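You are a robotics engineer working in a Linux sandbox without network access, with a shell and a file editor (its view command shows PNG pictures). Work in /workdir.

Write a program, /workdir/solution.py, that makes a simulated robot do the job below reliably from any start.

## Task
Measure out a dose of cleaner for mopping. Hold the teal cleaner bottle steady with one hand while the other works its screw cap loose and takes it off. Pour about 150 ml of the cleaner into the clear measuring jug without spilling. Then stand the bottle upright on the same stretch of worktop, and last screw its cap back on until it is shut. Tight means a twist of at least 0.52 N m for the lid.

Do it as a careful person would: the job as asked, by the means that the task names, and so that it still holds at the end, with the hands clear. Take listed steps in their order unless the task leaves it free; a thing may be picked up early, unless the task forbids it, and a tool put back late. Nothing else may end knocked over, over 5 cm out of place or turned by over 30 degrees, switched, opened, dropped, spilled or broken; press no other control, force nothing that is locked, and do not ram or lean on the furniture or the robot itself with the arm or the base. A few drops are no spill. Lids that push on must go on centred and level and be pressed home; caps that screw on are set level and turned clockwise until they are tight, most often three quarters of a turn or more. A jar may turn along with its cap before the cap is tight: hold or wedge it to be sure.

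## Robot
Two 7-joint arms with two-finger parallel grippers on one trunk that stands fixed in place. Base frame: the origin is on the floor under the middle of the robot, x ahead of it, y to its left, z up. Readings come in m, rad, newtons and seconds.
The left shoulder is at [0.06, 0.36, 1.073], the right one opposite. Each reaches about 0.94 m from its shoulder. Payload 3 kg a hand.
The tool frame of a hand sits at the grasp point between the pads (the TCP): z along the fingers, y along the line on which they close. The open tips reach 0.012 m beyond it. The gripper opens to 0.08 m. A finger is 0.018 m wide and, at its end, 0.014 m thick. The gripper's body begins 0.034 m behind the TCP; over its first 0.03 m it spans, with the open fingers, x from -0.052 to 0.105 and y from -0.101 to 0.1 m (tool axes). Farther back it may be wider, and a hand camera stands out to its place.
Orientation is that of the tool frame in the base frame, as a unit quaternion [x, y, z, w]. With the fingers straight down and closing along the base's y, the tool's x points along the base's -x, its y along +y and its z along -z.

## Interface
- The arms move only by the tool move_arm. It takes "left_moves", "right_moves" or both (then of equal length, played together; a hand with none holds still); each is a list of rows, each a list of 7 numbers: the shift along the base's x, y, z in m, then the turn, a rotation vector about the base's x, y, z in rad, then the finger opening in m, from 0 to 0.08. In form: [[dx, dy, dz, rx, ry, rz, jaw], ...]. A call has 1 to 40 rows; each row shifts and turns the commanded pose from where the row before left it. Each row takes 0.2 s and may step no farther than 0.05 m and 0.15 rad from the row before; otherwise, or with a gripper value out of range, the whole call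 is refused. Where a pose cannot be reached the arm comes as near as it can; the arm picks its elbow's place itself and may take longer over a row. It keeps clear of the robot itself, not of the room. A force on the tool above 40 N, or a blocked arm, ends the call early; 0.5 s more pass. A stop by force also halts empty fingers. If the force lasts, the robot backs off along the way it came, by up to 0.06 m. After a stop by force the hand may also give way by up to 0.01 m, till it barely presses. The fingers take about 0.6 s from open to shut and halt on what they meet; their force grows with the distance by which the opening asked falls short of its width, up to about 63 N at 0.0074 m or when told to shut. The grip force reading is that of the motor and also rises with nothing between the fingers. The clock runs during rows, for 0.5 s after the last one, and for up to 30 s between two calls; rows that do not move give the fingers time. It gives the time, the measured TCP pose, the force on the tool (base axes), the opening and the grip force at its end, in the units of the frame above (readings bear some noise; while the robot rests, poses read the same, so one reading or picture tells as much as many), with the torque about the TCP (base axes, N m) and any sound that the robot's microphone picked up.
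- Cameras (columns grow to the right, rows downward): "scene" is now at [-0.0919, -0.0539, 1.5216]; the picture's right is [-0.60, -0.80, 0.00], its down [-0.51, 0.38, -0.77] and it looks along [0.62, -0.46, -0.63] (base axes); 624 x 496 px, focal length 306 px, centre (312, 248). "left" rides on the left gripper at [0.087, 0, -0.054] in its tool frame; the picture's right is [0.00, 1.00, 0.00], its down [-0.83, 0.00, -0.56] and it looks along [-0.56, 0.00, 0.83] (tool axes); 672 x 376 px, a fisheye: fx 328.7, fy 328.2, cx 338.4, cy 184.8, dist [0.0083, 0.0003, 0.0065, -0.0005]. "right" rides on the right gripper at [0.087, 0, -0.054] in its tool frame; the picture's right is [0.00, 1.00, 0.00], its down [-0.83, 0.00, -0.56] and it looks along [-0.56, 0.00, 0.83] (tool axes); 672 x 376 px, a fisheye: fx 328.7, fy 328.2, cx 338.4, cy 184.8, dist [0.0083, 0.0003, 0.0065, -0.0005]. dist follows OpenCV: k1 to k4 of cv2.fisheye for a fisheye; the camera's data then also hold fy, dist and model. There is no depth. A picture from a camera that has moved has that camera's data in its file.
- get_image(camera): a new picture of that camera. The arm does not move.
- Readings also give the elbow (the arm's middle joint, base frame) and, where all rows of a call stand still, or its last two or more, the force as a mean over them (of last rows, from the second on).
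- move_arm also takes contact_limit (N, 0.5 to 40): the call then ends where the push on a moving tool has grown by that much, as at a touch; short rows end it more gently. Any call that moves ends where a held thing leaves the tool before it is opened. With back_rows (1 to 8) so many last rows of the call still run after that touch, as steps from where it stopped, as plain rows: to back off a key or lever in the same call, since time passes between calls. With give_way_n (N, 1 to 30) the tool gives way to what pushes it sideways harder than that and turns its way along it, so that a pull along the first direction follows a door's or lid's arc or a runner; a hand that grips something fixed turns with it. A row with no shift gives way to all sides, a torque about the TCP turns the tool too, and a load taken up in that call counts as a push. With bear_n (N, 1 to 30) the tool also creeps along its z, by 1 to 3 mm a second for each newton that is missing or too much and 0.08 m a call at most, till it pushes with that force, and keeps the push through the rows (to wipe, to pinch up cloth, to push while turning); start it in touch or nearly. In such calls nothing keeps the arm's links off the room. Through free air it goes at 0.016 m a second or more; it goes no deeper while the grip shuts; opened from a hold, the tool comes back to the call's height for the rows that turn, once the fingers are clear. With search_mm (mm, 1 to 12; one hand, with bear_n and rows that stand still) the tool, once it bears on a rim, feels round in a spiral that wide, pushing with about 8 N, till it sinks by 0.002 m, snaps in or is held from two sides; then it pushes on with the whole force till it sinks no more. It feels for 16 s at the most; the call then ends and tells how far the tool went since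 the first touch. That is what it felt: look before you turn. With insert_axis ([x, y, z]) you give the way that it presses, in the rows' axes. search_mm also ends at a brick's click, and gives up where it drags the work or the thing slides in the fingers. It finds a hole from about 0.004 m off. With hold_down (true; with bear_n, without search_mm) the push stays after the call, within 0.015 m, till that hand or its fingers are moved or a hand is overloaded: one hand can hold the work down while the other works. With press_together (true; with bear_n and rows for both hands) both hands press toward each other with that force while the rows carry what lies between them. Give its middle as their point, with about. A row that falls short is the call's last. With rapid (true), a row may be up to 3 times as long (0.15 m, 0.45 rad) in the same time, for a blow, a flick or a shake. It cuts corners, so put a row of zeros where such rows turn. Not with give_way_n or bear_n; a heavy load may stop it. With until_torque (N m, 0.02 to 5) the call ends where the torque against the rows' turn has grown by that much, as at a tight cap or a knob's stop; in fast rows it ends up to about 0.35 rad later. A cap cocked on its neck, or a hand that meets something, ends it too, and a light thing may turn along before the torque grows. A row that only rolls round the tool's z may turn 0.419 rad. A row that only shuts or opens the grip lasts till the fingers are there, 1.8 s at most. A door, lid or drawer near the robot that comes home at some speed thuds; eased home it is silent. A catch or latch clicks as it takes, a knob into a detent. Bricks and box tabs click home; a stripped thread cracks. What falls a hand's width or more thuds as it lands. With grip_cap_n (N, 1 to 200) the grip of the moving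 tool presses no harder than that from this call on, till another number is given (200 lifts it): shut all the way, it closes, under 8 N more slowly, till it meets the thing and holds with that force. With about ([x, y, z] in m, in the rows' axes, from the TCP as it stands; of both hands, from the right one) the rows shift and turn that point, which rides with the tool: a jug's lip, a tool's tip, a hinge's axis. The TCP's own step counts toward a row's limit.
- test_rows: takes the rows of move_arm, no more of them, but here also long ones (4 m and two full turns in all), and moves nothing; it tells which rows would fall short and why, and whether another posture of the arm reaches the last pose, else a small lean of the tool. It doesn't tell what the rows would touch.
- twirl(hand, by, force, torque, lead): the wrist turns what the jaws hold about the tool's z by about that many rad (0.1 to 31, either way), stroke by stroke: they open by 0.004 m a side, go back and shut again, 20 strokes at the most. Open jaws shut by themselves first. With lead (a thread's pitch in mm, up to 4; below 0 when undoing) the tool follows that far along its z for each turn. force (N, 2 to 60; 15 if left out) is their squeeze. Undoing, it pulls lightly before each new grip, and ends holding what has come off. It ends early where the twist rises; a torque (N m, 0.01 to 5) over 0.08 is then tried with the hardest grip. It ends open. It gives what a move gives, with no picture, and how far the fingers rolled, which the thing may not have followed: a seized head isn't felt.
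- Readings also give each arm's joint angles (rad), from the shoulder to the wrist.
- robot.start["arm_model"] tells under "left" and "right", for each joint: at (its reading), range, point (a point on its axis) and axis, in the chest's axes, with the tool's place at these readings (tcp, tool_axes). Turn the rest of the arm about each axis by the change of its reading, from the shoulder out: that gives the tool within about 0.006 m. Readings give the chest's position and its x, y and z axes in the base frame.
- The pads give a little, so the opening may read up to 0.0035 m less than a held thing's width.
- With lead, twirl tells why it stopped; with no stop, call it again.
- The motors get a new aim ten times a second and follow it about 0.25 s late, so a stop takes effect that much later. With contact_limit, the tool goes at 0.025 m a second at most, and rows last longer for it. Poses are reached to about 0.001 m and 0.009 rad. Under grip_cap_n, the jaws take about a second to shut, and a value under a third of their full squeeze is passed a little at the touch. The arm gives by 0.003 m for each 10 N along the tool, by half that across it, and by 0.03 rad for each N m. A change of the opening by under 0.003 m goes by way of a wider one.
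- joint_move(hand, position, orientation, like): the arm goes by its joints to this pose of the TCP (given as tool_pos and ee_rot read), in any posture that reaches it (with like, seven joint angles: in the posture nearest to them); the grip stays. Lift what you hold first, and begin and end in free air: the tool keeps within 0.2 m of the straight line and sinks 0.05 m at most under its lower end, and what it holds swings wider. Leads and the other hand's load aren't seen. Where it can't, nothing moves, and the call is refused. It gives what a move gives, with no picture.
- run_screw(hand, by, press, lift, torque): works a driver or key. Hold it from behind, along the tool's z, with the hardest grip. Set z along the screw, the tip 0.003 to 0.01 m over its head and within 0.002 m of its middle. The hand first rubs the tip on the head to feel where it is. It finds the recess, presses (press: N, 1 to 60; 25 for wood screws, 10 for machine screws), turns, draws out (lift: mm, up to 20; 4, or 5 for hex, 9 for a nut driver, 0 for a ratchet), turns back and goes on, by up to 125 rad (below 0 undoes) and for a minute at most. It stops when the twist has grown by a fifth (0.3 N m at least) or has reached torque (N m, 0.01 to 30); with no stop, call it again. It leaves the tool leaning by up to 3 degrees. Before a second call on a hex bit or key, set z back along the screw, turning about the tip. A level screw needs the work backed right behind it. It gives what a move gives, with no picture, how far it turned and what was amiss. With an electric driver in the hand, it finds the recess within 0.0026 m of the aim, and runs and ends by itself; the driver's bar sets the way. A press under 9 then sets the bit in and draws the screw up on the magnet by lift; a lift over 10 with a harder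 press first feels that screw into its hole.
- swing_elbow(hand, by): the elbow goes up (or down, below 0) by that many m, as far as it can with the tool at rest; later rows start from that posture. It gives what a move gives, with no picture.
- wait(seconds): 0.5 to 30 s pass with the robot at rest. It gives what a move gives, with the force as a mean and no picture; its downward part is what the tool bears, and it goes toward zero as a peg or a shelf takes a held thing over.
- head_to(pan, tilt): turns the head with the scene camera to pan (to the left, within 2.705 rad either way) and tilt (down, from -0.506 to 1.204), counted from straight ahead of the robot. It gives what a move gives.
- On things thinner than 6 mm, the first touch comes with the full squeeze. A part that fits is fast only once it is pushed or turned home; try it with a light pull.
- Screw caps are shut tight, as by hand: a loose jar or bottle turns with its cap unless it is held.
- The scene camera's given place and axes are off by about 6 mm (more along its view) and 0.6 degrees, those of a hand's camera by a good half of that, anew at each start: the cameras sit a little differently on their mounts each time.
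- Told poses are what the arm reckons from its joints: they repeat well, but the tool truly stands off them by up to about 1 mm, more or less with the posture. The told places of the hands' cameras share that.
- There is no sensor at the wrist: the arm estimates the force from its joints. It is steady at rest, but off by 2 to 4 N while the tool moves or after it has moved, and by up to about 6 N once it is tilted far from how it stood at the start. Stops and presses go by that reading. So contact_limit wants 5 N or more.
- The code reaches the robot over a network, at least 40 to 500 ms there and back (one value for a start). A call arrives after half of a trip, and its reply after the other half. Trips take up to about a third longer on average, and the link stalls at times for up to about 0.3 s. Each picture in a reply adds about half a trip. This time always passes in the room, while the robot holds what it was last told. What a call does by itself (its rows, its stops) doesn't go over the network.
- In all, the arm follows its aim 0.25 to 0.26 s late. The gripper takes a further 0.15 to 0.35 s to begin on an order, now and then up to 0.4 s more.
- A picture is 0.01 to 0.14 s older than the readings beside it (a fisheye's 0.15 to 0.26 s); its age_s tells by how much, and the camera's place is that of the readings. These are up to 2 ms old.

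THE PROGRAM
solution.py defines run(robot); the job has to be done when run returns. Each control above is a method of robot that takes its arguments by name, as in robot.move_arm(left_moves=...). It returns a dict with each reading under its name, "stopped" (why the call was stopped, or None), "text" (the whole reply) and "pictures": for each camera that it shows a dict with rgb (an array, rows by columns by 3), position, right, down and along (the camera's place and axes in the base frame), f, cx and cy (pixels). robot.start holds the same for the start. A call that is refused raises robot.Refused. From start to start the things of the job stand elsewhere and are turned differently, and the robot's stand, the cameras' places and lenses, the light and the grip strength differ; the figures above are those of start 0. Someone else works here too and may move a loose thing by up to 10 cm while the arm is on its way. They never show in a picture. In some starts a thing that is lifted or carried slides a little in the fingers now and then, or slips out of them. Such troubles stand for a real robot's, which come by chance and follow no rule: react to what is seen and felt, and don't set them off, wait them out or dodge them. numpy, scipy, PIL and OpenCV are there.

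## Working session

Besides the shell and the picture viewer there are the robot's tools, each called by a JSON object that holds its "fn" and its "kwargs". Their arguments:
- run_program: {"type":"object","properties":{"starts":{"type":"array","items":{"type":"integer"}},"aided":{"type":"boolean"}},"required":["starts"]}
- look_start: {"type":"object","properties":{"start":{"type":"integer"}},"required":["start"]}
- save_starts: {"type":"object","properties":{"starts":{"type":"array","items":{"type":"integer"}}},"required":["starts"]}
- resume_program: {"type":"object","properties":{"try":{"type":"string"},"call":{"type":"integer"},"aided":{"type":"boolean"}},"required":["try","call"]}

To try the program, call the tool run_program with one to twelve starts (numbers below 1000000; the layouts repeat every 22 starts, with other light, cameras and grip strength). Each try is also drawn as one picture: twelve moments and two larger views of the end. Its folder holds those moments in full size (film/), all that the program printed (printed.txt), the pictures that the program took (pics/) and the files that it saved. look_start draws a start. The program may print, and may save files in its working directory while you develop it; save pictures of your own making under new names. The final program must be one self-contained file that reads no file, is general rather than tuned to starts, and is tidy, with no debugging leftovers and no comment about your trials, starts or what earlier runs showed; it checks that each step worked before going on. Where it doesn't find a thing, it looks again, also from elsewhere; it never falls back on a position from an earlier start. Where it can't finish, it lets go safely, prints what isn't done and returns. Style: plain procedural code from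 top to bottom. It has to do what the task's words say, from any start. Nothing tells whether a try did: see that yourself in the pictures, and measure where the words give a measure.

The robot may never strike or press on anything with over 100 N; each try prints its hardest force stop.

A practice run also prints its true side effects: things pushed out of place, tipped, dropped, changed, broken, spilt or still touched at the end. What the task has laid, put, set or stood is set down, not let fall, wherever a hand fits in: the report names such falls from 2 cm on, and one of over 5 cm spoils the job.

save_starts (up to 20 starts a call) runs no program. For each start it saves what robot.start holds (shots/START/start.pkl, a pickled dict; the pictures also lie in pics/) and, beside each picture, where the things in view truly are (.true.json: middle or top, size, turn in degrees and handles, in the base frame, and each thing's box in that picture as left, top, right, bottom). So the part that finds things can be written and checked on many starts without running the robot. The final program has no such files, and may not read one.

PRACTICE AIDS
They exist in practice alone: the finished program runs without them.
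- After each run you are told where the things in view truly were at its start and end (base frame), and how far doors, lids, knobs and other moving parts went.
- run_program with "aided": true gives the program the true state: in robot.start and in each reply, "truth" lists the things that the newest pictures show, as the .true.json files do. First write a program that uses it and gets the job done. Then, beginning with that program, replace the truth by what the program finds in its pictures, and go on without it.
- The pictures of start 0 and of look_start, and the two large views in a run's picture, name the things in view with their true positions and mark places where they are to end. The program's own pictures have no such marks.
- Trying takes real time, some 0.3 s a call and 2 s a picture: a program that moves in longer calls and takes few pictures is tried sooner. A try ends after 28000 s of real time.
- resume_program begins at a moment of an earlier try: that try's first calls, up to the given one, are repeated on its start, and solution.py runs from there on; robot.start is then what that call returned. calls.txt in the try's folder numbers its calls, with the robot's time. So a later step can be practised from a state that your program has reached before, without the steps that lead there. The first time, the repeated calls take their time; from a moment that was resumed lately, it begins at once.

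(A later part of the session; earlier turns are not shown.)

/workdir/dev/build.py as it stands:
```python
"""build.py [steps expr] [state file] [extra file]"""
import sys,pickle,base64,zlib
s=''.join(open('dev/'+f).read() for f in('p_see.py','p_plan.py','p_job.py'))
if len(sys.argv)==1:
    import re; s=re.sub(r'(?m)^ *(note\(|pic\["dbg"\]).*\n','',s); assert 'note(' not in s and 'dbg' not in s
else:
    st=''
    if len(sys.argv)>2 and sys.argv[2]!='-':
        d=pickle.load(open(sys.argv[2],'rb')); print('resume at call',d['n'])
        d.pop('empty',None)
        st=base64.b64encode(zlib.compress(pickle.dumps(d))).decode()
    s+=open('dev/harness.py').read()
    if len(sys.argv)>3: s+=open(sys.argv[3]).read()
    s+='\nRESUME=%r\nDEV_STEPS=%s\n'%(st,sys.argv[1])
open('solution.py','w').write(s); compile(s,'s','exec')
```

```bash
cd /workdir && sed -n 1,380p dev/p_job.py
```

```text
# ---------------------------------------------------------------- moving and looking

DOSE = 150.0
FLOW = 1.2              # ml in one splash, for the square of the degrees past the start of the flow
ML_PER_DEGREE = 49.0    # what has to be poured for the flow to start a degree later
OPEN = 0.08
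CAP_WIDTH, BODY_WIDTH = 0.039, 0.059        # finger gaps on the cap and on the bottle
CAP_FORCE, FULL_FORCE = 20.0, 200.0
FLATTEST, STEEPEST = 70, 90                 # tilts of the splashes, in degrees
SLIDE_LIMITS = (0.01, 0.008, 0.12)          # along the bottle, along the fingers, and tipped (rad)
SEAT = np.array([0.0, 0.0, 0.004]), 0.0     # middle (tool axes) and tip of a cap that is gripped squarely
TIGHT = 0.8             # N m to which the cap is shut


class Trouble(Exception):
    """A step could not be done."""


def send(job, control, **arguments):
    """Calls the robot, keeps its readings and tells why it stopped, if it did."""
    job.now = getattr(job.robot, control)(**arguments)
    return job.now["stopped"] or ("out of reach" if "out of reach" in job.now["text"] else None)


def pose(job, hand):
    return np.array(job.now[hand + "_tool_pos"]), Rotation.from_quat(job.now[hand + "_ee_rot"]).as_matrix()


def joints(job, hand):
    return np.array(job.now[hand + "_joint angles"])


def balls_now(job, hand):
    return arm_balls(job.arms[hand], joints(job, hand))


def holds(job, hand, width):
    return abs(job.now[hand + "_finger_gap"] - width) < 0.004


def rows_through(start, poses, jaw, step, spin):
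    rows = []
    for tcp, axes in poses:
        shift, by = tcp - start[0], Rotation.from_matrix(axes @ start[1].T).as_rotvec()
        count = int(np.ceil(max(np.linalg.norm(shift) / step, np.linalg.norm(by) / spin, 0.001)))
        rows += [[*(shift / count).tolist(), *(by / count).tolist(), jaw]] * count
        start = tcp, axes
    return rows


def move(job, hand, poses, step=0.02, spin=0.1, **options):
    """Takes the hand through these poses; False if something stopped it."""
    rows = rows_through(pose(job, hand), poses, job.jaws[hand], step, spin) + [[0.0] * 6 + [job.jaws[hand]]]
    for first in range(0, len(rows), 40):
        if send(job, "move_arm", **{hand + "_moves": rows[first:first + 40]}, **options):
            return False
    return True


def shift(job, hand, by, **options):
    tcp, axes = pose(job, hand)
    return move(job, hand, [(tcp + by, axes)], **options)


def set_jaw(job, hand, opening, **options):
    job.jaws[hand] = opening
    send(job, "move_arm", **{hand + "_moves": [[0.0] * 6 + [opening]]}, **options)


def grip(job, hand, force, width):
    """Shuts the fingers and tells whether they hold something of this width."""
    set_jaw(job, hand, 0.0, grip_cap_n=force)
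    return holds(job, hand, width)


def travel(job, hand, goal):
    """Takes an arm by its joints to these angles, round what is in the way."""
    arm = job.arms[hand]
    for seed in range(6):
        corners = route(arm, job.room, joints(job, hand), goal, job.room["bottle"], balls_now(job, other(hand)), seed)
        if corners is None:
            continue
        stops = np.vstack([np.linspace(a, b, 2 + int(np.abs(b - a).max() * (1.25 + seed)))[1:]
                           for a, b in zip(corners, corners[1:])])
        try:
            for q, tcp, axes in zip(stops, *chain(arm, stops)[:2]):
                why = send(job, "joint_move", hand=hand, position=tcp.tolist(), like=q.tolist(),
                           orientation=Rotation.from_matrix(axes).as_quat().tolist())
                if why:
                    break
        except job.robot.Refused:
            continue
        if not why:
            return
        if "left the tool" not in why:
            raise Trouble(f"the {hand} arm was stopped on its way")
    raise Trouble(f"there is no free way for the {hand} arm")


def make_room(job, hand, balls):
    """Parks this arm if it is in the way of the other one's balls."""
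    if clearance(job.room, balls_now(job, hand), None, balls) < 0.04:
        goal = parking(job.arms[hand], job.room, joints(job, hand), job.room["bottle"], balls)
        if goal is None:
            raise Trouble(f"no place to park the {hand} arm")
        travel(job, hand, goal)


def prepare(job, camera, pic):
    pic = develop(pic)
    if camera in HANDS:
        tcp, axes = pose(job, camera)
        pic["position"] = pic["position"] + axes @ job.mounts[camera]
        if job.cap_in == camera:
            pic["cap"] = tcp, axes
    return pic


def look(job, *cameras):
    return [prepare(job, camera, job.robot.get_image(camera=camera)["pictures"][camera]) for camera in cameras]


def check_bottle(job, *cameras):
    """Finds the standing bottle anew and tells how far it is from where it was."""
    shape = CAPPED if job.shut else UNCAPPED
    last = job.room["bottle"], job.yaw
    found = find_bottle(look(job, *cameras), shape, last) or find_bottle(look(job, "scene", *HANDS), shape, last)
    if not found:
        raise Trouble("the bottle is not to be seen")
    job.room["bottle"], job.yaw = np.r_[found[0][:2], job.room["corner"][2]], found[1]
    note("bottle", job.room["bottle"], np.degrees(found[1]) % 180, np.linalg.norm(job.room["bottle"] - last[0]))
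    return np.linalg.norm(job.room["bottle"] - last[0])


def jug_moved(job, pic):
    """Finds the jug anew in this picture, or else with the head, and tells whether it has been moved."""
    last = job.room["jug"]
    near, wide = (last + grid(*[np.arange(-far, far + 0.001, 0.005)] * 2, [0]) for far in (0.02, 0.12))
    for _ in range(2):
        (here, fits, _), (there, best, rival) = (find_jug([pic], places, job.poured) for places in (near, wide))
        note("jug", here, fits, there, best, rival)
        if fits > max(0.35, best - 0.1):
            job.room["jug"] = (last + here) / 2
            return False
        if best > max(0.5, rival + 0.08):
            job.room["jug"] = there
            return True
        pic = look(job, "scene")[0]
    raise Trouble("the jug is not to be seen")


def held_pose(job):
    holder = job.plan["holder"]
    return find_held(look(job, holder)[0], *pose(job, holder), np.array([-BODY_GRIP, 0, BODY_BACK]))


def slid_badly(job):
    """Measures how the bottle has slid in the fingers and tells whether it needs a new grip."""
    if not holds(job, job.plan["holder"], BODY_WIDTH):
        return True
    found = held_pose(job)
    if found is not None and job.gripped_at is not None:
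        job.slid = found - job.gripped_at
    note("slid", job.slid)
    return (np.abs(job.slid) > SLIDE_LIMITS).any()


def for_slide(job, poses):
    """Shifts the holder's poses so that the slid bottle keeps its height and, when tilted, its lip's place."""
    up, out, tip = job.slid
    rise, aside = max(0.05 * abs(tip) - up, 0), out + tip * (MOUTH - BODY_GRIP)
    return [(tcp + rise * UP - aside * min(3 * (1 - axes[2, 0]), 1) * axes[:, 2], axes) for tcp, axes in poses]


# ---------------------------------------------------------------- the job

def begin(robot):
    start = robot.start
    arms = {hand: dict({key: np.array(value, float) for key, value in start["arm_model"][hand].items()},
                       chest=np.array(start["chest position"])) for hand in HANDS}
    job = SimpleNamespace(robot=robot, now=start, arms=arms, jaws={hand: OPEN for hand in HANDS}, mounts={},
                          plan=None, cap_in=None, lifted=False, shut=True, poured=0.0, peaks=[])
    for hand in HANDS:
        offset, score = mount_error(develop(start["pictures"][hand]), *pose(job, hand))
        job.mounts[hand] = offset * (score > 0.5)
    return job


def survey(job):
    """Finds the bottle, the worktop and the jug; if need be, with the head and the wrists turned."""
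    pics = [prepare(job, camera, pic) for camera, pic in job.robot.start["pictures"].items()]
    pan, tilt = job.robot.start["head pan, tilt"]
    hands = {hand: pose(job, hand) for hand in HANDS}
    for aside in (0.0, 0.3, -0.3, 0.6, -0.6):
        if aside:
            send(job, "head_to", pan=pan + aside, tilt=tilt)
            for hand, (tcp, axes) in hands.items():
                move(job, hand, [(tcp, turn(2 * aside * UP) @ axes)], spin=0.3)
            pics = look(job, "scene", *HANDS)
        found = find_bottle(pics, CAPPED)
        if not found:
            continue
        foot, job.yaw = found
        corner, inward, front, end = find_worktop(pics, foot)
        room = dict(corner=corner, inward=inward, bottle=foot)
        places = worktop_places(room, *grid(np.arange(0.05, 0.75, 0.005), np.arange(0.05, 0.5, 0.005)).T)
        jug, score, rival = find_jug(pics, places[np.linalg.norm(places - foot, axis=1) > 0.08])
        note("survey", foot, job.yaw, corner, inward, jug, front, end, score, rival)
        if min(front, end) > 0.18 and score > max(0.4, rival + 0.05):
            job.room = dict(room, jug=jug)
            return
    raise Trouble("the bottle and the jug were not found on a worktop")


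def plans(job, **held):
    found = plan_job(job.arms, job.room, **held)
    if not found:
        raise Trouble("found no way to pour into the jug")
    note({k: v for k, v in found[0].items() if k not in ("joints", "over_cap", "watch")})
    return found


def in_place(job):
    return (np.linalg.norm(job.room["bottle"] - job.plan["spot"]) < 0.02
            and abs(wrap(job.plan["azimuth"] - job.yaw, np.pi)) < 0.22)


def set_down(job, hand, height):
    """Lowers what the hand holds till the worktop takes it, by this height at most."""
    shift(job, hand, -height * UP, step=0.0012, contact_limit=11)


def fetch(job):
    """Takes the shut bottle by its cap to its spot, close over the worktop."""
    foot = job.room["bottle"]
    way = plan_fetch(job.arms, job.room, foot, job.yaw, job.plan)
    if way is None:
        raise Trouble("the bottle is out of reach")
    hand, tcps, axes = way["hand"], way["tcps"], way["axes"]
    make_room(job, other(hand), arm_balls(job.arms[hand], way["joints"]))
    travel(job, hand, way["joints"][0])
    if check_bottle(job, hand, "scene") > 0.015:
        job.plan = plans(job)[0]
        return
    cap = tcps[1] + job.room["bottle"] - foot
    if move(job, hand, [(cap - HOVER * axes[1, :, 2], axes[1])]) and move(job, hand, [(cap, axes[1])], contact_limit=8):
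        if grip(job, hand, CAP_FORCE, CAP_WIDTH):
            if shift(job, hand, 0.008 * UP, step=0.004):
                move(job, hand, [(tcp + 0.008 * UP, a) for tcp, a in zip(tcps[2:-1], axes[2:-1])], step=0.012)
            if holds(job, hand, CAP_WIDTH):
                set_down(job, hand, 0.012)
            tcp, now = pose(job, hand)
            job.room["bottle"] = np.r_[tcp[:2], foot[2]]
            job.yaw += Rotation.from_matrix(now @ axes[1].T).as_rotvec()[2]
        set_jaw(job, hand, OPEN)
    shift(job, hand, -HOVER * pose(job, hand)[1][:, 2])
    check_bottle(job, hand, "scene")


def grip_body(job):
    """Comes in on the standing bottle's narrow side and grips it; False, with the hand back, if that fails."""
    holder = job.plan["holder"]
    azimuth = np.arctan2(*pose(job, holder)[1][1::-1, 2])
    tcp, axes = hold_pose(job.room["bottle"], azimuth + wrap(job.yaw - azimuth, np.pi))
    before = [(tcp - STAND_OFF * axes[:, 2], axes)]
    if move(job, holder, before) and move(job, holder, [(tcp, axes)], contact_limit=7):
        if grip(job, holder, FULL_FORCE, BODY_WIDTH):
            job.gripped_at, job.slid = held_pose(job), np.zeros(3)
            return True
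        set_jaw(job, holder, OPEN)
    move(job, holder, before)
    return False


def close_in(job):
    """Brings one hand over the bottle and the other one beside it, and finds it anew."""
    holder, capper = job.plan["holder"], job.plan["capper"]
    make_room(job, holder, arm_balls(job.arms[capper], job.plan["over_cap"]))
    travel(job, capper, job.plan["over_cap"])
    travel(job, holder, job.plan["joints"][0])
    check_bottle(job, capper, holder)


def take_hold(job):
    """Brings the bottle to where both hands can work on it, and grips its body."""
    job.plan = plans(job)[0]
    for _ in range(10):
        if not in_place(job):
            fetch(job)
            continue
        close_in(job)
        if in_place(job) and grip_body(job):
            return
    raise Trouble("could not take hold of the bottle")


def look_at_neck(job):
    """The open bottle's foot and the cap's seat in the fingers; if need be, as seen from higher up."""
    for _ in range(3):
        pic = look(job, job.cap_in)[0]
        neck, seat = find_mouth(pic, job.room["bottle"]), find_held_cap(pic)
        note("neck", neck, pic.get("dbg"))
        if neck is not None and seat is not None:
            return neck, seat
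        shift(job, job.cap_in, 0.015 * UP)
    raise Trouble("the bottle's mouth or the cap is not to be seen")


def unscrew(job):
    """Undoes the cap between the fingers, lifts it and notes how it stood over the bottle's mouth."""
    hand = job.plan["capper"]
    set_jaw(job, hand, job.jaws[hand], grip_cap_n=FULL_FORCE)
    for _ in range(3):
        if "come off" in str(send(job, "twirl", hand=hand, by=-16.0, force=CAP_FORCE, lead=-4.0, torque=2.0)):
            break
    else:
        raise Trouble("the cap does not come off")
    grip(job, hand, CAP_FORCE, CAP_WIDTH)
    job.cap_in, job.cap_off, job.shut = hand, pose(job, hand), False
    job.cap_joints, job.neck, job.seat = job.plan["over_cap"], job.room["bottle"], SEAT
    if not shift(job, hand, HOVER * UP, contact_limit=8) or not holds(job, hand, CAP_WIDTH):
        raise Trouble("the cap did not come up with the hand")
    job.cap_joints = joints(job, hand)
    job.neck, job.seat = look_at_neck(job)


def take_cap_off(job):
    hand = job.plan["capper"]
    axes = hand_axes(np.arctan2(*pose(job, hand)[1][1::-1, 0]) + np.pi, np.pi / 2, -1)
    pics = []
    for roll in (np.pi / 2, -np.pi / 2):
        steps = [(job.room["bottle"] + (CAP_GRIP + HOVER) * UP, turn(part * roll * UP) @ axes) for part in (0, 1)]
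        move(job, hand, steps, spin=0.3)
        pics += look(job, hand)
    foot = find_top(pics, CAPPED, job.room["bottle"], job.yaw)
    note("top", foot)
    if foot is None:
        raise Trouble("the cap is not to be seen")
    job.room["bottle"] = np.r_[foot[:2], job.room["bottle"][2]]
    move(job, hand, [(foot + (CAP_GRIP + HOVER) * UP, axes)], spin=0.3)
    if not move(job, hand, [(foot + CAP_GRIP * UP, axes)], contact_limit=8):
        raise Trouble("the hand met something on its way to the cap")
    unscrew(job)


def tilted(job, tilt):
    """The holding hand's pose for this tilt of the bottle over the jug."""
    tcp, upright = hold_pose(np.zeros(3), job.plan["heading"] + job.plan["roll"] * np.pi / 2)
    foot, tip = pour_pose(job.room["jug"], job.plan["heading"], tilt)
    return foot + tip @ tcp, tip @ upright


def bring_cap(job, goal):
    """Takes the hand for the cap to these joint angles, and notes if the cap has left it."""
    hand = job.plan["capper"]
    travel(job, hand, goal)
    if job.cap_in and not holds(job, hand, CAP_WIDTH):
        job.cap_in = None
        set_jaw(job, hand, OPEN)


def prepare_pour(job):
    """Brings the watching hand into place, for a way to pour that the robot says it can follow."""
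    holder, capper = job.plan["holder"], job.plan["capper"]
    azimuth = np.arctan2(*pose(job, holder)[1][1::-1, 2])
    for _ in range(4):
        for plan in plans(job, holders=[holder], held=(joints(job, holder), azimuth)):
            job.plan = plan
            bring_cap(job, plan["watch"])
            if jug_moved(job, look(job, capper)[0]):
                break
            stands = carry_way(job.room, plan["spot"], azimuth, plan["heading"], plan["roll"])
            job.way = [hold_pose(*stand) for stand in stands] + [tilted(job, tilt) for tilt in range(5, 56, 5)]
            pouring = [tilted(job, tilt) for tilt in range(60, STEEPEST + 1, 5)]
            rows = rows_through(pose(job, holder), job.way + pouring, 0.0, 1.0, 1.0)
            if "fall short" not in job.robot.test_rows(**{holder + "_moves": rows})["text"]:
                return
    raise Trouble("found no way to pour into the jug")
```

```bash
cd /workdir && sed -n 380,720p dev/p_job.py; cat dev/harness.py
```

```text
    raise Trouble("found no way to pour into the jug")


def carry(job, poses):
    return move(job, job.plan["holder"], for_slide(job, poses), step=0.015, spin=0.06)


def carry_to_jug(job):
    """Carries the open bottle low over the worktop, with an eye on it and the jug; False if it doesn't get there."""
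    job.lifted = True
    for stage in (job.way[:3], job.way[3:6], job.way[6:]):
        if not carry(job, stage) or slid_badly(job) or jug_moved(job, look(job, job.plan["capper"])[0]):
            return False
    return True


def next_helping(job):
    return min(45, 0.7 * (DOSE - job.poured) + 5)


def next_peak(job):
    """The tilt for the next splash, from the start of the flow that explains what the splashes so far gave."""
    if not job.peaks:
        return FLATTEST
    onsets = np.arange(50, STEEPEST, 0.02)
    total = np.zeros(len(onsets))
    for peak in job.peaks:
        total += FLOW * np.clip(peak - onsets - total / ML_PER_DEGREE, 0, None) ** 2
    onset = onsets[np.abs(total - job.poured).argmin()] + job.poured / ML_PER_DEGREE
    return min(onset + np.sqrt(next_helping(job) / FLOW), job.peaks[-1] + 2.5)


def splash(job, peak):
    """Tips the bottle to this tilt for a second, and back to where nothing flows; False if it is stopped."""
    holder = job.plan["holder"]
    tilts = [*np.linspace(55, peak, 10), *[peak] * 5, *np.linspace(peak, 55, 11)[1:], *[55] * 4]
    way = for_slide(job, [tilted(job, tilt) for tilt in tilts])
    if send(job, "move_arm", **{holder + "_moves": rows_through(pose(job, holder), way, 0.0, 0.05, 0.15)}):
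        move(job, holder, way[:1], step=0.03, spin=0.14)
        return False
    job.peaks.append(peak)
    return True


def pour(job):
    """Pours in ever smaller splashes and reads the level after each, till the dose is in or something is amiss."""
    while not dosed(job):
        peak = next_peak(job)
        if peak > STEEPEST:
            raise Trouble("the jug does not fill")
        smooth = splash(job, peak)
        pic = look(job, job.plan["capper"])[0]
        moved = jug_moved(job, pic)
        seen = find_liquid(pic, job.room["jug"])
        # The level cannot fall: after such a misreading the splash is taken to have given what it was meant to.
        job.poured = seen if seen > job.poured - 10 else job.poured + next_helping(job)
        note("POUR", peak, job.poured)
        if slid_badly(job) or moved or not smooth:
            return


def dosed(job):
    return job.poured > DOSE - 5


def grip_anew(job):
    """Backs off from the bottle that it has let go, makes sure that it stands, and grips it again."""
    holder = job.plan["holder"]
    tcp, axes = pose(job, holder)
    out = BODY_BACK + job.slid[1] - job.slid[2] * BODY_GRIP
    left_at = np.r_[(tcp + out * axes[:, 2])[:2], job.room["corner"][2]], np.arctan2(*axes[1::-1, 2])
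    job.room["bottle"], job.yaw = left_at
    send(job, "wait", seconds=1.0)
    shift(job, holder, -STAND_OFF * axes[:, 2])
    for doubt in (0.012, 0.0, 0.0):
        off = check_bottle(job, holder)
        if off < doubt:
            job.room["bottle"], job.yaw = left_at
        if off < 0.15 and grip_body(job):
            return
    raise Trouble("could not take hold of the bottle again")


def stand_bottle(job):
    """Takes the bottle back the way it came, lets it stand and holds it anew; also if it is lost on the way."""
    holder = job.plan["holder"]
    for _ in range(4):
        if not job.lifted:
            return
        at, turned = pose(job, holder)
        nearest = np.argmin([np.linalg.norm(tcp - at) + np.linalg.norm(axes - turned) for tcp, axes in job.way])
        for stage in (job.way[nearest:4:-1], job.way[min(nearest, 5)::-1]):
            arrived = holds(job, holder, BODY_WIDTH) and carry(job, stage)
            slid_badly(job)
        if holds(job, holder, BODY_WIDTH):
            if not arrived:
                continue
            set_down(job, holder, pose(job, holder)[0][2] - job.way[0][0][2] + LIFT + min(job.slid[0], 0) + 0.004)
        set_jaw(job, holder, OPEN)
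        job.lifted = False
        grip_anew(job)
        job.lifted = not arrived
    if job.lifted:
        raise Trouble("the bottle could not be brought back")


def measure_out(job):
    for _ in range(10):
        prepare_pour(job)
        if carry_to_jug(job):
            pour(job)
        stand_bottle(job)
        if dosed(job):
            return
    raise Trouble("the pour was cut short again and again")


def reach_for_cap(job):
    """Looks for the fallen cap, if need be from several places, and brings a hand high over it."""
    lookouts = [(place, UP) for place in worktop_places(job.room, [1.0, 0.15, 0.45, 0.8], [0.1] * 4)]
    aim = way = None
    for _ in range(9):
        cap = way and find_loose_cap(look(job, way["hand"]), job.room["bottle"])
        if cap and np.linalg.norm(cap[0] - aim[0]) < 0.012 and abs(cap[1] @ aim[1]) > 0.97:
            return way, cap
        cap = cap or find_loose_cap(look(job, "scene", *HANDS), job.room["bottle"])
        note("cap", cap)
        if not cap and not lookouts:
            break
        aim = cap or lookouts.pop()
        way = plan_pick(job.arms, job.room, job.plan["capper"], *aim[:2])
        if way:
            note("pick", way["hand"], way["cost"], way["pitch"])
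            make_room(job, other(way["hand"]), arm_balls(job.arms[way["hand"]], way["joints"]))
            travel(job, way["hand"], way["joints"][0])
    raise Trouble("the cap has fallen out of sight or reach")


def lay_cap(job, pitch=np.pi / 2, turns=0):
    """Sets the cap, which is gripped at this pitch, down in a free place and gives it so many quarter turns."""
    hand = job.cap_in
    rest = plan_rest(job.arms, job.room, job.plan["capper"], hand, [pitch, *QUARTER_TURN[:2 * turns]])
    if rest is None:
        raise Trouble("there is no place for the cap")
    make_room(job, other(hand), arm_balls(job.arms[hand], rest[1]))
    travel(job, hand, rest[1][0])
    job.cap_in = None
    before, after = hand_axes(rest[0], QUARTER_TURN, -1)
    while holds(job, hand, CAP_WIDTH):
        set_down(job, hand, pose(job, hand)[0][2] - job.room["corner"][2] - 0.01)
        if not turns:
            break
        turns, tcp = turns - 1, pose(job, hand)[0] + 0.003 * UP
        set_jaw(job, hand, 0.052)
        if move(job, hand, [(tcp, before)], contact_limit=10) and grip(job, hand, CAP_FORCE, CAP_WIDTH):
            move(job, hand, [(tcp + 0.02 * UP, before), (tcp + 0.02 * UP, after)])
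    set_jaw(job, hand, OPEN)
    draw_back(job, hand, 0.07 * UP)


def pick_up_cap(job):
    """Gets the fallen cap into the capper's hand with its top up; it is handed on and tipped over as need be."""
    for _ in range(10):
        way, (middle, axis, upright) = reach_for_cap(job)
        hand, high = way["hand"], pose(job, way["hand"])
        move(job, hand, [(middle + 0.003 * UP, way["axes"])], contact_limit=8)
        grip(job, hand, CAP_FORCE, CAP_WIDTH)
        move(job, hand, [high])
        if not holds(job, hand, CAP_WIDTH):
            set_jaw(job, hand, OPEN)
            continue
        job.cap_in, mine = hand, hand == job.plan["capper"]
        if mine and upright and way["pitch"] < 1.6:
            return
        lay_cap(job, way["pitch"], 1 + int(axis[2] > 0.5) if mine and not upright else 0)
    raise Trouble("the fallen cap could not be picked up with its top up")


def recover_cap(job):
    """Lets go of the bottle, picks the cap up with the hand that is better placed, and holds the bottle again."""
    let_go_of_bottle(job)
    plan = plan_shutting(job.arms, job.room, job.yaw)
    if plan is None:
        raise Trouble("the bottle is out of reach")
    job.plan = plan
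    note("shutting", job.plan["capper"], job.plan["cost"])
    pick_up_cap(job)
    for _ in range(3):
        close_in(job)
        if grip_body(job):
            job.cap_joints, job.neck, job.seat = job.plan["over_cap"], job.room["bottle"], SEAT
            job.cap_off = np.r_[job.neck[:2], job.cap_off[0][2]], pose(job, job.plan["capper"])[1]
            return
    raise Trouble("could not take hold of the bottle again")


def set_cap(job):
    """Sets the cap level on the neck and feels for it if need be; False, with the hand back, if it stays on the rim.

    A cap that has slid in the fingers is set accordingly and then gripped anew.
    """
    hand = job.cap_in
    tcp, axes = job.cap_off
    move(job, hand, [(tcp + job.room["bottle"] - job.neck + HOVER * UP, axes)])
    job.room["bottle"], (middle, tip) = look_at_neck(job)
    tcp = tcp + job.room["bottle"] - job.neck
    slid = np.linalg.norm(middle - job.seat[0]) > 0.002 or abs(tip - job.seat[1]) > 0.07
    turned = axes @ turn([0, job.seat[1] - tip, 0]) if slid else axes
    over = tcp + slid * (axes @ job.seat[0] - turned @ middle)
    move(job, hand, [(over + 0.025 * UP, turned), (over + 0.014 * UP, turned)], contact_limit=12)
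    move(job, hand, [(over - 0.006 * UP, turned)], step=0.001, contact_limit=12)
    if pose(job, hand)[0][2] > over[2]:
        send(job, "move_arm", **{hand + "_moves": [[0.0] * 7] * 2}, bear_n=8, search_mm=5, insert_axis=[0, 0, -1])
    seated = pose(job, hand)[0] - over
    if seated[2] > 0.003 or not holds(job, hand, CAP_WIDTH):
        move(job, hand, [(over + seated * [1, 1, 0] + HOVER * UP, axes)])
        return False
    if slid:
        set_jaw(job, hand, 0.06)
        move(job, hand, [(tcp + seated, axes)], step=0.005, contact_limit=8)
        grip(job, hand, CAP_FORCE, CAP_WIDTH)
    return True


def tighten(job):
    """Turns the cap on the neck till it is tight; False if it binds too soon or never takes."""
    hand = job.plan["capper"]
    set_jaw(job, hand, job.jaws[hand], grip_cap_n=FULL_FORCE)
    rolled, why = 0.0, None
    while not why and rolled < 15:
        why = send(job, "twirl", hand=hand, by=10.0, force=CAP_FORCE, lead=4.0, torque=TIGHT)
        rolled += max(float(job.now["fingers rolled"]), 1.0)
    job.jaws[hand], job.cap_in = job.now[hand + "_finger_gap"], None
    return "torque asked" in str(why) and rolled > 3.0


def cap_on_neck(job):
    """Tells whether the lost cap has fallen onto the neck; if so, the hand over it has gripped it."""
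    hand = job.plan["capper"]
    tcp, axes = pose(job, hand)
    if find_mouth(look(job, hand)[0], job.room["bottle"]) is None:
        if move(job, hand, [(job.room["bottle"] + (CAP_GRIP + 0.004) * UP, axes)], contact_limit=8):
            if grip(job, hand, CAP_FORCE, CAP_WIDTH):
                return True
        set_jaw(job, hand, OPEN)
        move(job, hand, [(tcp, axes)])
    return False


def screw_cap_on(job):
    """Puts the cap back and shuts it. One that has fallen is fetched, and one that sits wrong is taken off again."""
    for _ in range(6):
        if job.shut:
            return
        bring_cap(job, job.cap_joints)
        if set_cap(job) if job.cap_in else cap_on_neck(job):
            job.shut = tighten(job)
            if not job.shut:
                unscrew(job)
        elif not job.cap_in:
            recover_cap(job)
    if not job.shut:
        raise Trouble("the cap does not go on tight")


def draw_back(job, hand, by):
    tcp, axes = pose(job, hand)
    for _ in range(3):
        if move(job, hand, [(tcp + by, axes)], contact_limit=10) or np.linalg.norm(pose(job, hand)[0] - tcp) > HOVER:
            return
    raise Trouble(f"the {hand} hand does not come free")


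def let_go_of_cap(job):
    """Takes the hand off the cap. A pad that clings to it drags the opening hand along, and is rolled off first."""
    if job.cap_in and holds(job, job.cap_in, CAP_WIDTH):
        lay_cap(job)
    for hand in HANDS:
        if np.linalg.norm(pose(job, hand)[0] - job.room["bottle"] - CAP_GRIP * UP) > 0.03:
            continue
        for roll in (-0.5, 0.5, 0.5, -0.5):
            set_jaw(job, hand, 0.05)
            tcp, axes = pose(job, hand)
            set_jaw(job, hand, 0.064)
            if np.linalg.norm(pose(job, hand)[0] - tcp) < 0.0007:
                break
            set_jaw(job, hand, CAP_WIDTH + 0.003)
            move(job, hand, [(tcp, turn(roll * UP) @ axes)])
        set_jaw(job, hand, OPEN)
        draw_back(job, hand, 0.07 * UP)


def let_go_of_bottle(job):
    """Takes the hand off the bottle, if it is down, and makes sure that it stands."""
    if job.lifted:
        raise Trouble("it is not on the worktop")
    for hand in HANDS:
        tcp, axes = pose(job, hand)
        if np.linalg.norm(tcp - job.room["bottle"] - BODY_GRIP * UP) < 0.06:
            set_jaw(job, hand, OPEN)
            draw_back(job, hand, -0.09 * axes[:, 2])
    check_bottle(job, *HANDS)


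def attempt(job, *steps):
    """Does these steps in order, up to one that fails, and tells whether all were done."""
    try:
        for step in steps:
            step(job)
    except (Trouble, job.robot.Refused) as why:
        print(f"Could not {step.__name__.replace('_', ' ')}: {why}.")
        return False
    return True


def run(robot):
    job = begin(robot)
    clear = True
    if attempt(job, survey):
        for _ in range(2):
            attempt(job, take_hold, take_cap_off, measure_out)
            attempt(job, stand_bottle, screw_cap_on)
            clear = attempt(job, let_go_of_cap) & attempt(job, let_go_of_bottle)
            if dosed(job) or not (clear and job.shut):
                break
    print(f"The jug holds about {job.poured:.0f} ml of cleaner.")
    for done, lack in ((dosed(job), "the dose is not measured out"), (job.shut, "the cap is not on tight"),
                       (clear, "the bottle is not seen to stand free on the worktop")):
        if not done:
            print(f"Not done: {lack}.")


# ================= development harness
import pickle, sys, traceback, base64, zlib
import builtins
TRACE = []
def print(*a, **k): TRACE.append(' '.join(str(x) for x in a))
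np.set_printoptions(precision=4, suppress=True, linewidth=200)
def note(*a):
    print('   ', *[np.round(x, 4) if isinstance(x, (float, np.floating, np.ndarray)) else {k: np.round(v, 2).tolist() if not isinstance(v, str) else v for k, v in x.items()} if isinstance(x, dict) else x for x in a])
class Proxy:
    def __init__(s, robot):
        s.r = robot; s.start = robot.start; s.Refused = robot.Refused; s.n = 0; s.log = []; s.calls = []; s.last = robot.start; s.job = None
    seen = {}
    def news(s, r):
        tr = {t['name']: t for t in r.get('truth') or []}; o = ''
        for n in ('cleaner bottle', 'lid', 'measuring jug'):
            if n in tr:
                c = np.array(tr[n]['centre']) - (0.0183 * level(np.radians(tr[n]['yaw'])) if n[0] == 'm' else 0)
                x = ' |%s %s y%d t%d' % (n[0], np.round(c, 3), tr[n]['yaw'], tr[n]['tilt'])
                if s.seen.get(n) != x: o += x
                s.seen[n] = x
        return o
    def __getattr__(s, name):
        f = getattr(s.r, name)
        def g(**k):
            who = '<'.join(x.name for x in traceback.extract_stack()[-2:-7:-1] if x.name not in ('send', '<listcomp>', 'run', 'g', 'move', 'look', 'attempt', '<genexpr>', '<module>', '_run_code', '_run_module_code', 'run_path'))
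            s.n += 1
            try: r = f(**k)
            except s.Refused as e:
                print('#%d REFUSED' % s.n, name, who, str(e)[:300]); raise
            if name == 'test_rows': print('#%d test' % s.n, r['text'][:300]); return r
            if name == 'get_image':
                cam = k['camera']; p = r['pictures'][cam]
                tr = {t['name']: t for t in r.get('truth') or []}
                j = s.job
                s.log.append(dict(n=s.n, cam=cam, who=who, pic={a: b for a, b in p.items() if a != 'rgb'}, png=cv2.imencode('.png', p['rgb'])[1], truth=tr,
                                  read={a: b for a, b in s.last.items() if a not in ('pictures', 'arm_model', 'truth')},
                                  mounts=j.mounts, cap_in=j.cap_in, room=dict(getattr(j, 'room', {})), yaw=getattr(j, 'yaw', None)))
                o = s.news(r)
                print('#%d pic' % s.n, cam, who, o)
                return r
            s.last = r; s.calls.append(dict(n=s.n, name=name, who=who, args=k, **{a: b for a, b in r.items() if a not in ('pictures',)}))
            h = k.get('hand') or ('left' if 'left_moves' in k else 'right' if 'right_moves' in k else None)
            if name == 'joint_move' and not r['stopped']:
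                o = s.news(r); d = np.abs(np.array(r[h + '_joint angles']) - k['like']).max()
                if o or d > 0.15: print('#%d jm' % s.n, h, who, 'posture off %.2f' % d, o)
            else:
                print('#%d' % s.n, name, who, 't%.1f' % r['t'], *([h[0], r[h + '_tool_pos'], 'F', r[h + '_wrist_force'], 'Tz', r[h + '_torque'][2], 'g', r[h + '_finger_gap']] if h else []),
                      *[(x, str(r[x])[:130]) for x in r if not x.startswith(('left', 'right', 'chest', 'head', 'stopped ')) and x not in ('text', 't', 'truth', 'pictures') and r[x] is not None], s.news(r))
            return r
        return g
real_run, real_begin, real_attempt = run, begin, attempt
def begin(robot):
    if RESUME:
        job = SimpleNamespace(**pickle.loads(zlib.decompress(base64.b64decode(RESUME)))); job.robot = robot; job.now = robot.start; robot.n = job.n
        if 't' not in job.now: robot.job = job; send(job, 'wait', seconds=0.5)
    else: job = real_begin(robot)
    robot.job = job
    return job
def attempt(job, *steps):
    for step in steps:
        if not real_attempt(job, step): return False
        job.n = job.robot.n
        print('=== done', step.__name__, 'at call', job.n)
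        pickle.dump({k: v for k, v in vars(job).items() if k not in ('robot', 'now')}, open('state_%s.pkl' % step.__name__, 'wb'))
    return True
def run(robot):
    p = Proxy(robot)
    TRACE.clear()
    try:
        if DEV_STEPS is None: real_run(p)
        else: attempt(begin(p), *DEV_STEPS)
    except Exception:
        print('CRASH', traceback.format_exc()[-900:])
    pickle.dump(p.log, open('log.pkl', 'wb')); pickle.dump(p.calls, open('calls.pkl', 'wb'))
    open('trace.txt', 'w').write('\n'.join(TRACE) + '\n')
    builtins.print('ml', [round(float(l.split()[2])) for l in TRACE if l.strip().startswith('POUR')], '|', *[l[-300:] for l in TRACE if l.startswith(('Could', 'Not', 'CRASH'))])
```

```bash
cd /workdir && python3 dev/build.py None && wc -l solution.py
```

```text
1631 solution.py
```

{"fn": "run_program", "kwargs": {"starts": [301,302,303,304,305,306,307,308,309,310,311,312], "aided": true}}

```text
start 301: the program ran to its end; ended at 349 s after 135 calls; force stops 0; side effects: none; picture: runs/037_start301/film.png
truly, at the start (base frame, m): cleaner bottle middle [0.595, 0.021, 1.034], turned 68.0 degrees; measuring jug middle [0.727, -0.208, 0.982], turned 92.0 degrees; left tea point worktop top [0.838, 0.123, 0.91], turned -90.0 degrees; lid middle [0.595, 0.021, 1.149], turned 68.0 degrees; kettle lid middle [0.919, 0.237, 1.125], turned to -0.0 degrees (shut 0.0, open 82.0); kettle switch middle [0.821, 0.185, 0.948], turned to 0.0 degrees (shut 0.0, open 14.0); kettle middle [0.918, 0.209, 1.024], turned -90.0 degrees
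truly, at the end (base frame, m): cleaner bottle middle [0.616, -0.036, 1.034], turned 26.0 degrees; measuring jug middle [0.727, -0.208, 0.982], turned 92.0 degrees; left tea point worktop top [0.838, 0.123, 0.91], turned -90.0 degrees; lid middle [0.616, -0.036, 1.149], turned 116.0 degrees; kitchen roll middle [0.968, -0.098, 1.025], turned -180.0 degrees; kettle switch middle [0.821, 0.185, 0.948], turned to 0.0 degrees (shut 0.0, open 14.0); kettle lid middle [0.919, 0.237, 1.125], turned to -0.0 degrees (shut 0.0, open 82.0)
truly, parts that move: kettle lid turns from 0 (shut) to 82 (open) degrees: -0 at the start, -0 to -0 on the way, -0 at the end; kettle switch turns from 0 (shut) to 14 (open) degrees: 0 at the start, 0 to 0 on the way, 0 at the end
ml [0, 0, 0, 5, 19, 48, 94, 140, 146] |

start 302: the program ran to its end; ended at 298 s after 131 calls; force stops 0; side effects: none; picture: runs/037_start302/film.png
truly, at the start (base frame, m): cleaner bottle middle [0.629, -0.018, 1.034], turned -135.0 degrees; measuring jug middle [0.885, -0.166, 0.982], turned -154.0 degrees; left tea point worktop top [0.838, 0.122, 0.91], turned -90.0 degrees; lid middle [0.629, -0.018, 1.149], turned -135.0 degrees
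truly, at the end (base frame, m): cleaner bottle middle [0.689, -0.099, 1.034], turned -144.0 degrees; measuring jug middle [0.885, -0.166, 0.982], turned -154.0 degrees; left tea point worktop top [0.838, 0.122, 0.91], turned -90.0 degrees; lid middle [0.689, -0.099, 1.15], turned 2.0 degrees; kettle switch middle [0.821, 0.185, 0.948], turned to 0.0 degrees (shut 0.0, open 14.0); kettle lid middle [0.919, 0.237, 1.125], turned to -0.0 degrees (shut 0.0, open 82.0); kitchen roll middle [1.067, -0.098, 1.025], turned 180.0 degrees
truly, parts that move: kettle switch turns from 0 (shut) to 14 (open) degrees: 0 at the start, 0 to 0 on the way, 0 at the end; kettle lid turns from 0 (shut) to 82 (open) degrees: -0 at the start, -0 to -0 on the way, -0 at the end; tap spout turns from 0 (shut) to 60 (open) degrees: 0 at the start, 0 to 0 on the way, 0 at the end
ml [0, 0, 0, 5, 18, 44, 95, 133, 146] |

start 303: the program ran to its end; ended at 284 s after 113 calls; force stops 0; side effects: none; picture: runs/037_start303/film.png
truly, at the start (base frame, m): cleaner bottle middle [0.692, 0.159, 1.034], turned 142.0 degrees; measuring jug middle [0.86, -0.229, 0.982], turned 9.0 degrees; left tea point worktop top [0.838, 0.072, 0.91], turned -90.0 degrees; lid middle [0.692, 0.159, 1.149], turned 142.0 degrees
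truly, at the end (base frame, m): cleaner bottle middle [0.698, -0.086, 1.034], turned -147.0 degrees; measuring jug middle [0.86, -0.229, 0.982], turned 9.0 degrees; left tea point worktop top [0.838, 0.072, 0.91], turned -90.0 degrees; lid middle [0.698, -0.086, 1.149], turned -81.0 degrees; kettle switch middle [0.821, 0.135, 0.948], turned to 0.0 degrees (shut 0.0, open 14.0); kettle lid middle [0.919, 0.187, 1.125], turned to -0.0 degrees (shut 0.0, open 82.0); kitchen roll middle [1.008, -0.021, 1.025], turned 180.0 degrees; kettle middle [0.918, 0.159, 1.024], turned -90.0 degrees
truly, parts that move: kettle lid turns from 0 (shut) to 82 (open) degrees: -0 at the start, -0 to -0 on the way, -0 at the end; kettle switch turns from 0 (shut) to 14 (open) degrees: 0 at the start, 0 to 0 on the way, 0 at the end; tap spout turns from 0 (shut) to 60 (open) degrees: 0 at the start, 0 to 0 on the way, 0 at the end
ml [0, 0, 0, 6, 20, 48, 104, 135, 147] |

start 304: the program ran to its end; ended at 292 s after 113 calls; force stops 0; side effects: none; picture: runs/037_start304/film.png
truly, at the start (base frame, m): cleaner bottle middle [0.576, 0.399, 1.034], turned 5.0 degrees; measuring jug middle [0.756, -0.146, 0.982], turned -46.0 degrees; left tea point worktop top [0.838, 0.122, 0.91], turned -90.0 degrees; lid middle [0.576, 0.399, 1.149], turned 5.0 degrees
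truly, at the end (base frame, m): cleaner bottle middle [0.613, 0.047, 1.034], turned 22.0 degrees; measuring jug middle [0.756, -0.146, 0.982], turned -46.0 degrees; lid middle [0.613, 0.047, 1.15], turned 114.0 degrees; kettle switch middle [0.821, 0.185, 0.948], turned to 0.0 degrees (shut 0.0, open 14.0); kettle lid middle [0.919, 0.237, 1.125], turned to -0.0 degrees (shut 0.0, open 82.0); kettle middle [0.918, 0.209, 1.024], turned -90.0 degrees; kitchen roll middle [1.008, 0.006, 1.025], turned 180.0 degrees
truly, parts that move: kettle lid turns from 0 (shut) to 82 (open) degrees: -0 at the start, -0 to -0 on the way, -0 at the end; kettle switch turns from 0 (shut) to 14 (open) degrees: 0 at the start, 0 to 0 on the way, 0 at the end
ml [0, 0, 0, 3, 13, 37, 100, 142, 147] |

start 305: the program ran to its end; ended at 315 s after 110 calls; force stops 0; side effects: none; picture: runs/037_start305/film.png
truly, at the start (base frame, m): cleaner bottle middle [0.617, 0.212, 1.034], turned -160.0 degrees; measuring jug middle [0.702, -0.018, 0.982], turned 132.0 degrees; left tea point worktop top [0.838, 0.122, 0.91], turned -90.0 degrees; lid middle [0.617, 0.212, 1.149], turned -160.0 degrees
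truly, at the end (base frame, m): cleaner bottle middle [0.614, 0.146, 1.034], turned 139.0 degrees; measuring jug middle [0.702, -0.018, 0.982], turned 132.0 degrees; left tea point worktop top [0.838, 0.122, 0.91], turned -90.0 degrees; lid middle [0.614, 0.146, 1.149], turned -136.0 degrees; kettle switch middle [0.821, 0.185, 0.948], turned to 0.0 degrees (shut 0.0, open 14.0); kettle lid middle [0.919, 0.237, 1.125], turned to -0.0 degrees (shut 0.0, open 82.0); kettle middle [0.918, 0.209, 1.024], turned -90.0 degrees; kettle base middle [0.918, 0.24, 0.921], turned -90.0 degrees
truly, parts that move: kettle lid turns from 0 (shut) to 82 (open) degrees: -0 at the start, -0 to -0 on the way, -0 at the end; kettle switch turns from 0 (shut) to 14 (open) degrees: 0 at the start, 0 to 0 on the way, 0 at the end
ml [0, 0, 0, 5, 18, 64, 97, 137, 156] |

start 306: the program ran to its end; ended at 271 s after 109 calls; force stops 0; side effects: none; picture: runs/037_start306/film.png
truly, at the start (base frame, m): cleaner bottle middle [0.634, 0.245, 1.034], turned 41.0 degrees; measuring jug middle [0.812, -0.106, 0.982], turned 13.0 degrees; left tea point worktop top [0.838, 0.072, 0.91], turned -90.0 degrees; lid middle [0.634, 0.245, 1.149], turned 41.0 degrees
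truly, at the end (base frame, m): cleaner bottle middle [0.609, 0.027, 1.034], turned 44.0 degrees; measuring jug middle [0.812, -0.106, 0.982], turned 13.0 degrees; left tea point worktop top [0.838, 0.072, 0.91], turned -90.0 degrees; lid middle [0.609, 0.027, 1.15], turned -148.0 degrees; kettle switch middle [0.821, 0.135, 0.948], turned to 0.0 degrees (shut 0.0, open 14.0); kettle lid middle [0.919, 0.187, 1.125], turned to -0.0 degrees (shut 0.0, open 82.0); kettle middle [0.918, 0.159, 1.024], turned -90.0 degrees
truly, parts that move: kettle lid turns from 0 (shut) to 82 (open) degrees: -0 at the start, -0 to -0 on the way, -0 at the end; kettle switch turns from 0 (shut) to 14 (open) degrees: 0 at the start, 0 to 0 on the way, 0 at the end
ml [0, 0, 0, 3, 17, 43, 99, 131, 148] |

start 307: the program ran to its end; ended at 297 s after 118 calls; force stops 0; side effects: none; picture: runs/037_start307/film.png
truly, at the start (base frame, m): cleaner bottle middle [0.681, 0.34, 1.034], turned -170.0 degrees; measuring jug middle [0.614, -0.147, 0.982], turned -34.0 degrees; left tea point worktop top [0.838, 0.122, 0.91], turned -90.0 degrees; lid middle [0.681, 0.34, 1.149], turned -170.0 degrees
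truly, at the end (base frame, m): cleaner bottle middle [0.616, 0.079, 1.034], turned 177.0 degrees; measuring jug middle [0.614, -0.147, 0.982], turned -34.0 degrees; left tea point worktop top [0.838, 0.122, 0.91], turned -90.0 degrees; lid middle [0.616, 0.079, 1.15], turned 180.0 degrees; kettle switch middle [0.821, 0.185, 0.948], turned to 0.0 degrees (shut 0.0, open 14.0); kettle lid middle [0.919, 0.237, 1.125], turned to -0.0 degrees (shut 0.0, open 82.0); kitchen roll middle [0.863, -0.098, 1.025], turned 180.0 degrees; kettle middle [0.918, 0.209, 1.024], turned -90.0 degrees
truly, parts that move: kettle lid turns from 0 (shut) to 82 (open) degrees: -0 at the start, -0 to -0 on the way, -0 at the end; kettle switch turns from 0 (shut) to 14 (open) degrees: 0 at the start, 0 to 0 on the way, 0 at the end
ml [0, 0, 0, 3, 19, 44, 94, 135, 149] |

start 308: the program ran to its end; ended at 271 s after 106 calls; force stops 0; side effects: none; picture: runs/037_start308/film.png
truly, at the start (base frame, m): cleaner bottle middle [0.555, -0.268, 1.034], turned -58.0 degrees; measuring jug middle [0.499, -0.516, 0.982], turned 47.0 degrees; left tea point worktop top [0.644, -0.541, 0.91], turned -135.0 degrees; lid middle [0.555, -0.268, 1.149], turned -58.0 degrees
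truly, at the end (base frame, m): cleaner bottle middle [0.564, -0.299, 1.034], turned -5.0 degrees; measuring jug middle [0.499, -0.516, 0.982], turned 47.0 degrees; left tea point worktop top [0.644, -0.541, 0.91], turned -135.0 degrees; lid middle [0.564, -0.299, 1.15], turned 73.0 degrees; kettle switch middle [0.676, -0.485, 0.948], turned to 0.0 degrees (shut 0.0, open 14.0); kettle lid middle [0.782, -0.517, 1.125], turned to -0.0 degrees (shut 0.0, open 82.0); kettle middle [0.762, -0.537, 1.024], turned -135.0 degrees; kettle base middle [0.784, -0.514, 0.921], turned -135.0 degrees
truly, parts that move: kettle lid turns from 0 (shut) to 82 (open) degrees: -0 at the start, -0 to -0 on the way, -0 at the end; kettle switch turns from 0 (shut) to 14 (open) degrees: 0 at the start, 0 to 0 on the way, 0 at the end
ml [0, 0, 0, 3, 17, 50, 97, 133, 147] |

start 309: the program ran to its end; ended at 283 s after 114 calls; force stops 0; side effects: none; picture: runs/037_start309/film.png
truly, at the start (base frame, m): cleaner bottle middle [0.597, 0.348, 1.034], turned -119.0 degrees; measuring jug middle [0.592, -0.081, 0.982], turned 106.0 degrees; left tea point worktop top [0.838, 0.172, 0.91], turned -90.0 degrees; lid middle [0.597, 0.348, 1.149], turned -119.0 degrees
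truly, at the end (base frame, m): cleaner bottle middle [0.607, 0.134, 1.034], turned 158.0 degrees; measuring jug middle [0.592, -0.081, 0.982], turned 106.0 degrees; left tea point worktop top [0.838, 0.172, 0.91], turned -90.0 degrees; lid middle [0.607, 0.134, 1.15], turned -115.0 degrees; kettle switch middle [0.821, 0.235, 0.948], turned to 0.0 degrees (shut 0.0, open 14.0); kettle lid middle [0.919, 0.287, 1.125], turned to -0.0 degrees (shut 0.0, open 82.0); kettle middle [0.918, 0.259, 1.024], turned -90.0 degrees; kettle base middle [0.918, 0.29, 0.921], turned -90.0 degrees
truly, parts that move: kettle lid turns from 0 (shut) to 82 (open) degrees: -0 at the start, -0 to -0 on the way, -0 at the end; kettle switch turns from 0 (shut) to 14 (open) degrees: 0 at the start, 0 to 0 on the way, 0 at the end
ml [0, 0, 0, 5, 20, 50, 83, 126, 150] |

start 310: the program ran to its end; ended at 266 s after 106 calls; force stops 0; side effects: none; picture: runs/037_start310/film.png
truly, at the start (base frame, m): cleaner bottle middle [0.609, 0.297, 1.034], turned 68.0 degrees; measuring jug middle [0.678, -0.018, 0.982], turned -173.0 degrees; left tea point worktop top [0.838, 0.172, 0.91], turned -90.0 degrees; lid middle [0.609, 0.297, 1.149], turned 68.0 degrees
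truly, at the end (base frame, m): cleaner bottle middle [0.694, 0.246, 1.034], turned -9.0 degrees; measuring jug middle [0.678, -0.018, 0.982], turned -173.0 degrees; left tea point worktop top [0.838, 0.172, 0.91], turned -90.0 degrees; lid middle [0.694, 0.246, 1.15], turned 111.0 degrees; kettle switch middle [0.821, 0.235, 0.948], turned to 0.0 degrees (shut 0.0, open 14.0); kettle lid middle [0.919, 0.287, 1.125], turned to -0.0 degrees (shut 0.0, open 82.0); kettle middle [0.918, 0.259, 1.024], turned -90.0 degrees; kettle base middle [0.918, 0.29, 0.921], turned -90.0 degrees
truly, parts that move: kettle lid turns from 0 (shut) to 82 (open) degrees: -0 at the start, -0 to -0 on the way, -0 at the end; kettle switch turns from 0 (shut) to 14 (open) degrees: 0 at the start, 0 to 0 on the way, 0 at the end
ml [0, 0, 0, 2, 17, 43, 97, 141, 152] |

start 311: the program ran to its end; ended at 277 s after 110 calls; force stops 0; side effects: none; picture: runs/037_start311/film.png
truly, at the start (base frame, m): cleaner bottle middle [0.677, 0.274, 1.034], turned -63.0 degrees; measuring jug middle [0.805, -0.14, 0.982], turned 169.0 degrees; left tea point worktop top [0.888, 0.072, 0.91], turned -90.0 degrees; lid middle [0.677, 0.274, 1.149], turned -63.0 degrees
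truly, at the end (base frame, m): cleaner bottle middle [0.66, -0.021, 1.034], turned -137.0 degrees; measuring jug middle [0.805, -0.14, 0.982], turned 169.0 degrees; left tea point worktop top [0.888, 0.072, 0.91], turned -90.0 degrees; lid middle [0.66, -0.021, 1.149], turned -11.0 degrees; kettle switch middle [0.871, 0.135, 0.948], turned to 0.0 degrees (shut 0.0, open 14.0); kettle lid middle [0.969, 0.187, 1.125], turned to -0.0 degrees (shut 0.0, open 82.0); kitchen roll middle [0.978, -0.148, 1.025], turned 180.0 degrees; kettle middle [0.968, 0.159, 1.024], turned -90.0 degrees
truly, parts that move: kettle lid turns from 0 (shut) to 82 (open) degrees: -0 at the start, -0 to -0 on the way, -0 at the end; kettle switch turns from 0 (shut) to 14 (open) degrees: 0 at the start, 0 to 0 on the way, 0 at the end
ml [0, 0, 0, 4, 21, 56, 98, 129, 146] |

start 312: the program ran to its end; ended at 342 s after 146 calls; force stops 0; side effects: none; picture: runs/037_start312/film.png
truly, at the start (base frame, m): cleaner bottle middle [0.698, 0.168, 1.034], turned 95.0 degrees; measuring jug middle [0.701, -0.156, 0.982], turned 175.0 degrees; left tea point worktop top [0.888, 0.122, 0.91], turned -90.0 degrees; lid middle [0.698, 0.168, 1.149], turned 95.0 degrees
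truly, at the end (base frame, m): cleaner bottle middle [0.67, 0.021, 1.034], turned 6.0 degrees; measuring jug middle [0.701, -0.156, 0.982], turned 175.0 degrees; left tea point worktop top [0.888, 0.122, 0.91], turned -90.0 degrees; lid middle [0.67, 0.021, 1.149], turned 154.0 degrees; kitchen roll middle [0.949, -0.098, 1.025], turned 180.0 degrees; kettle switch middle [0.871, 0.185, 0.948], turned to 0.0 degrees (shut 0.0, open 14.0); kettle lid middle [0.969, 0.237, 1.125], turned to -0.0 degrees (shut 0.0, open 82.0); kettle middle [0.968, 0.209, 1.024], turned -90.0 degrees
truly, parts that move: kettle lid turns from 0 (shut) to 82 (open) degrees: -0 at the start, -0 to -0 on the way, -0 at the end; kettle switch turns from 0 (shut) to 14 (open) degrees: 0 at the start, 0 to 0 on the way, 0 at the end
ml [0, 0, 0, 5, 20, 50, 84, 125, 151] |
```

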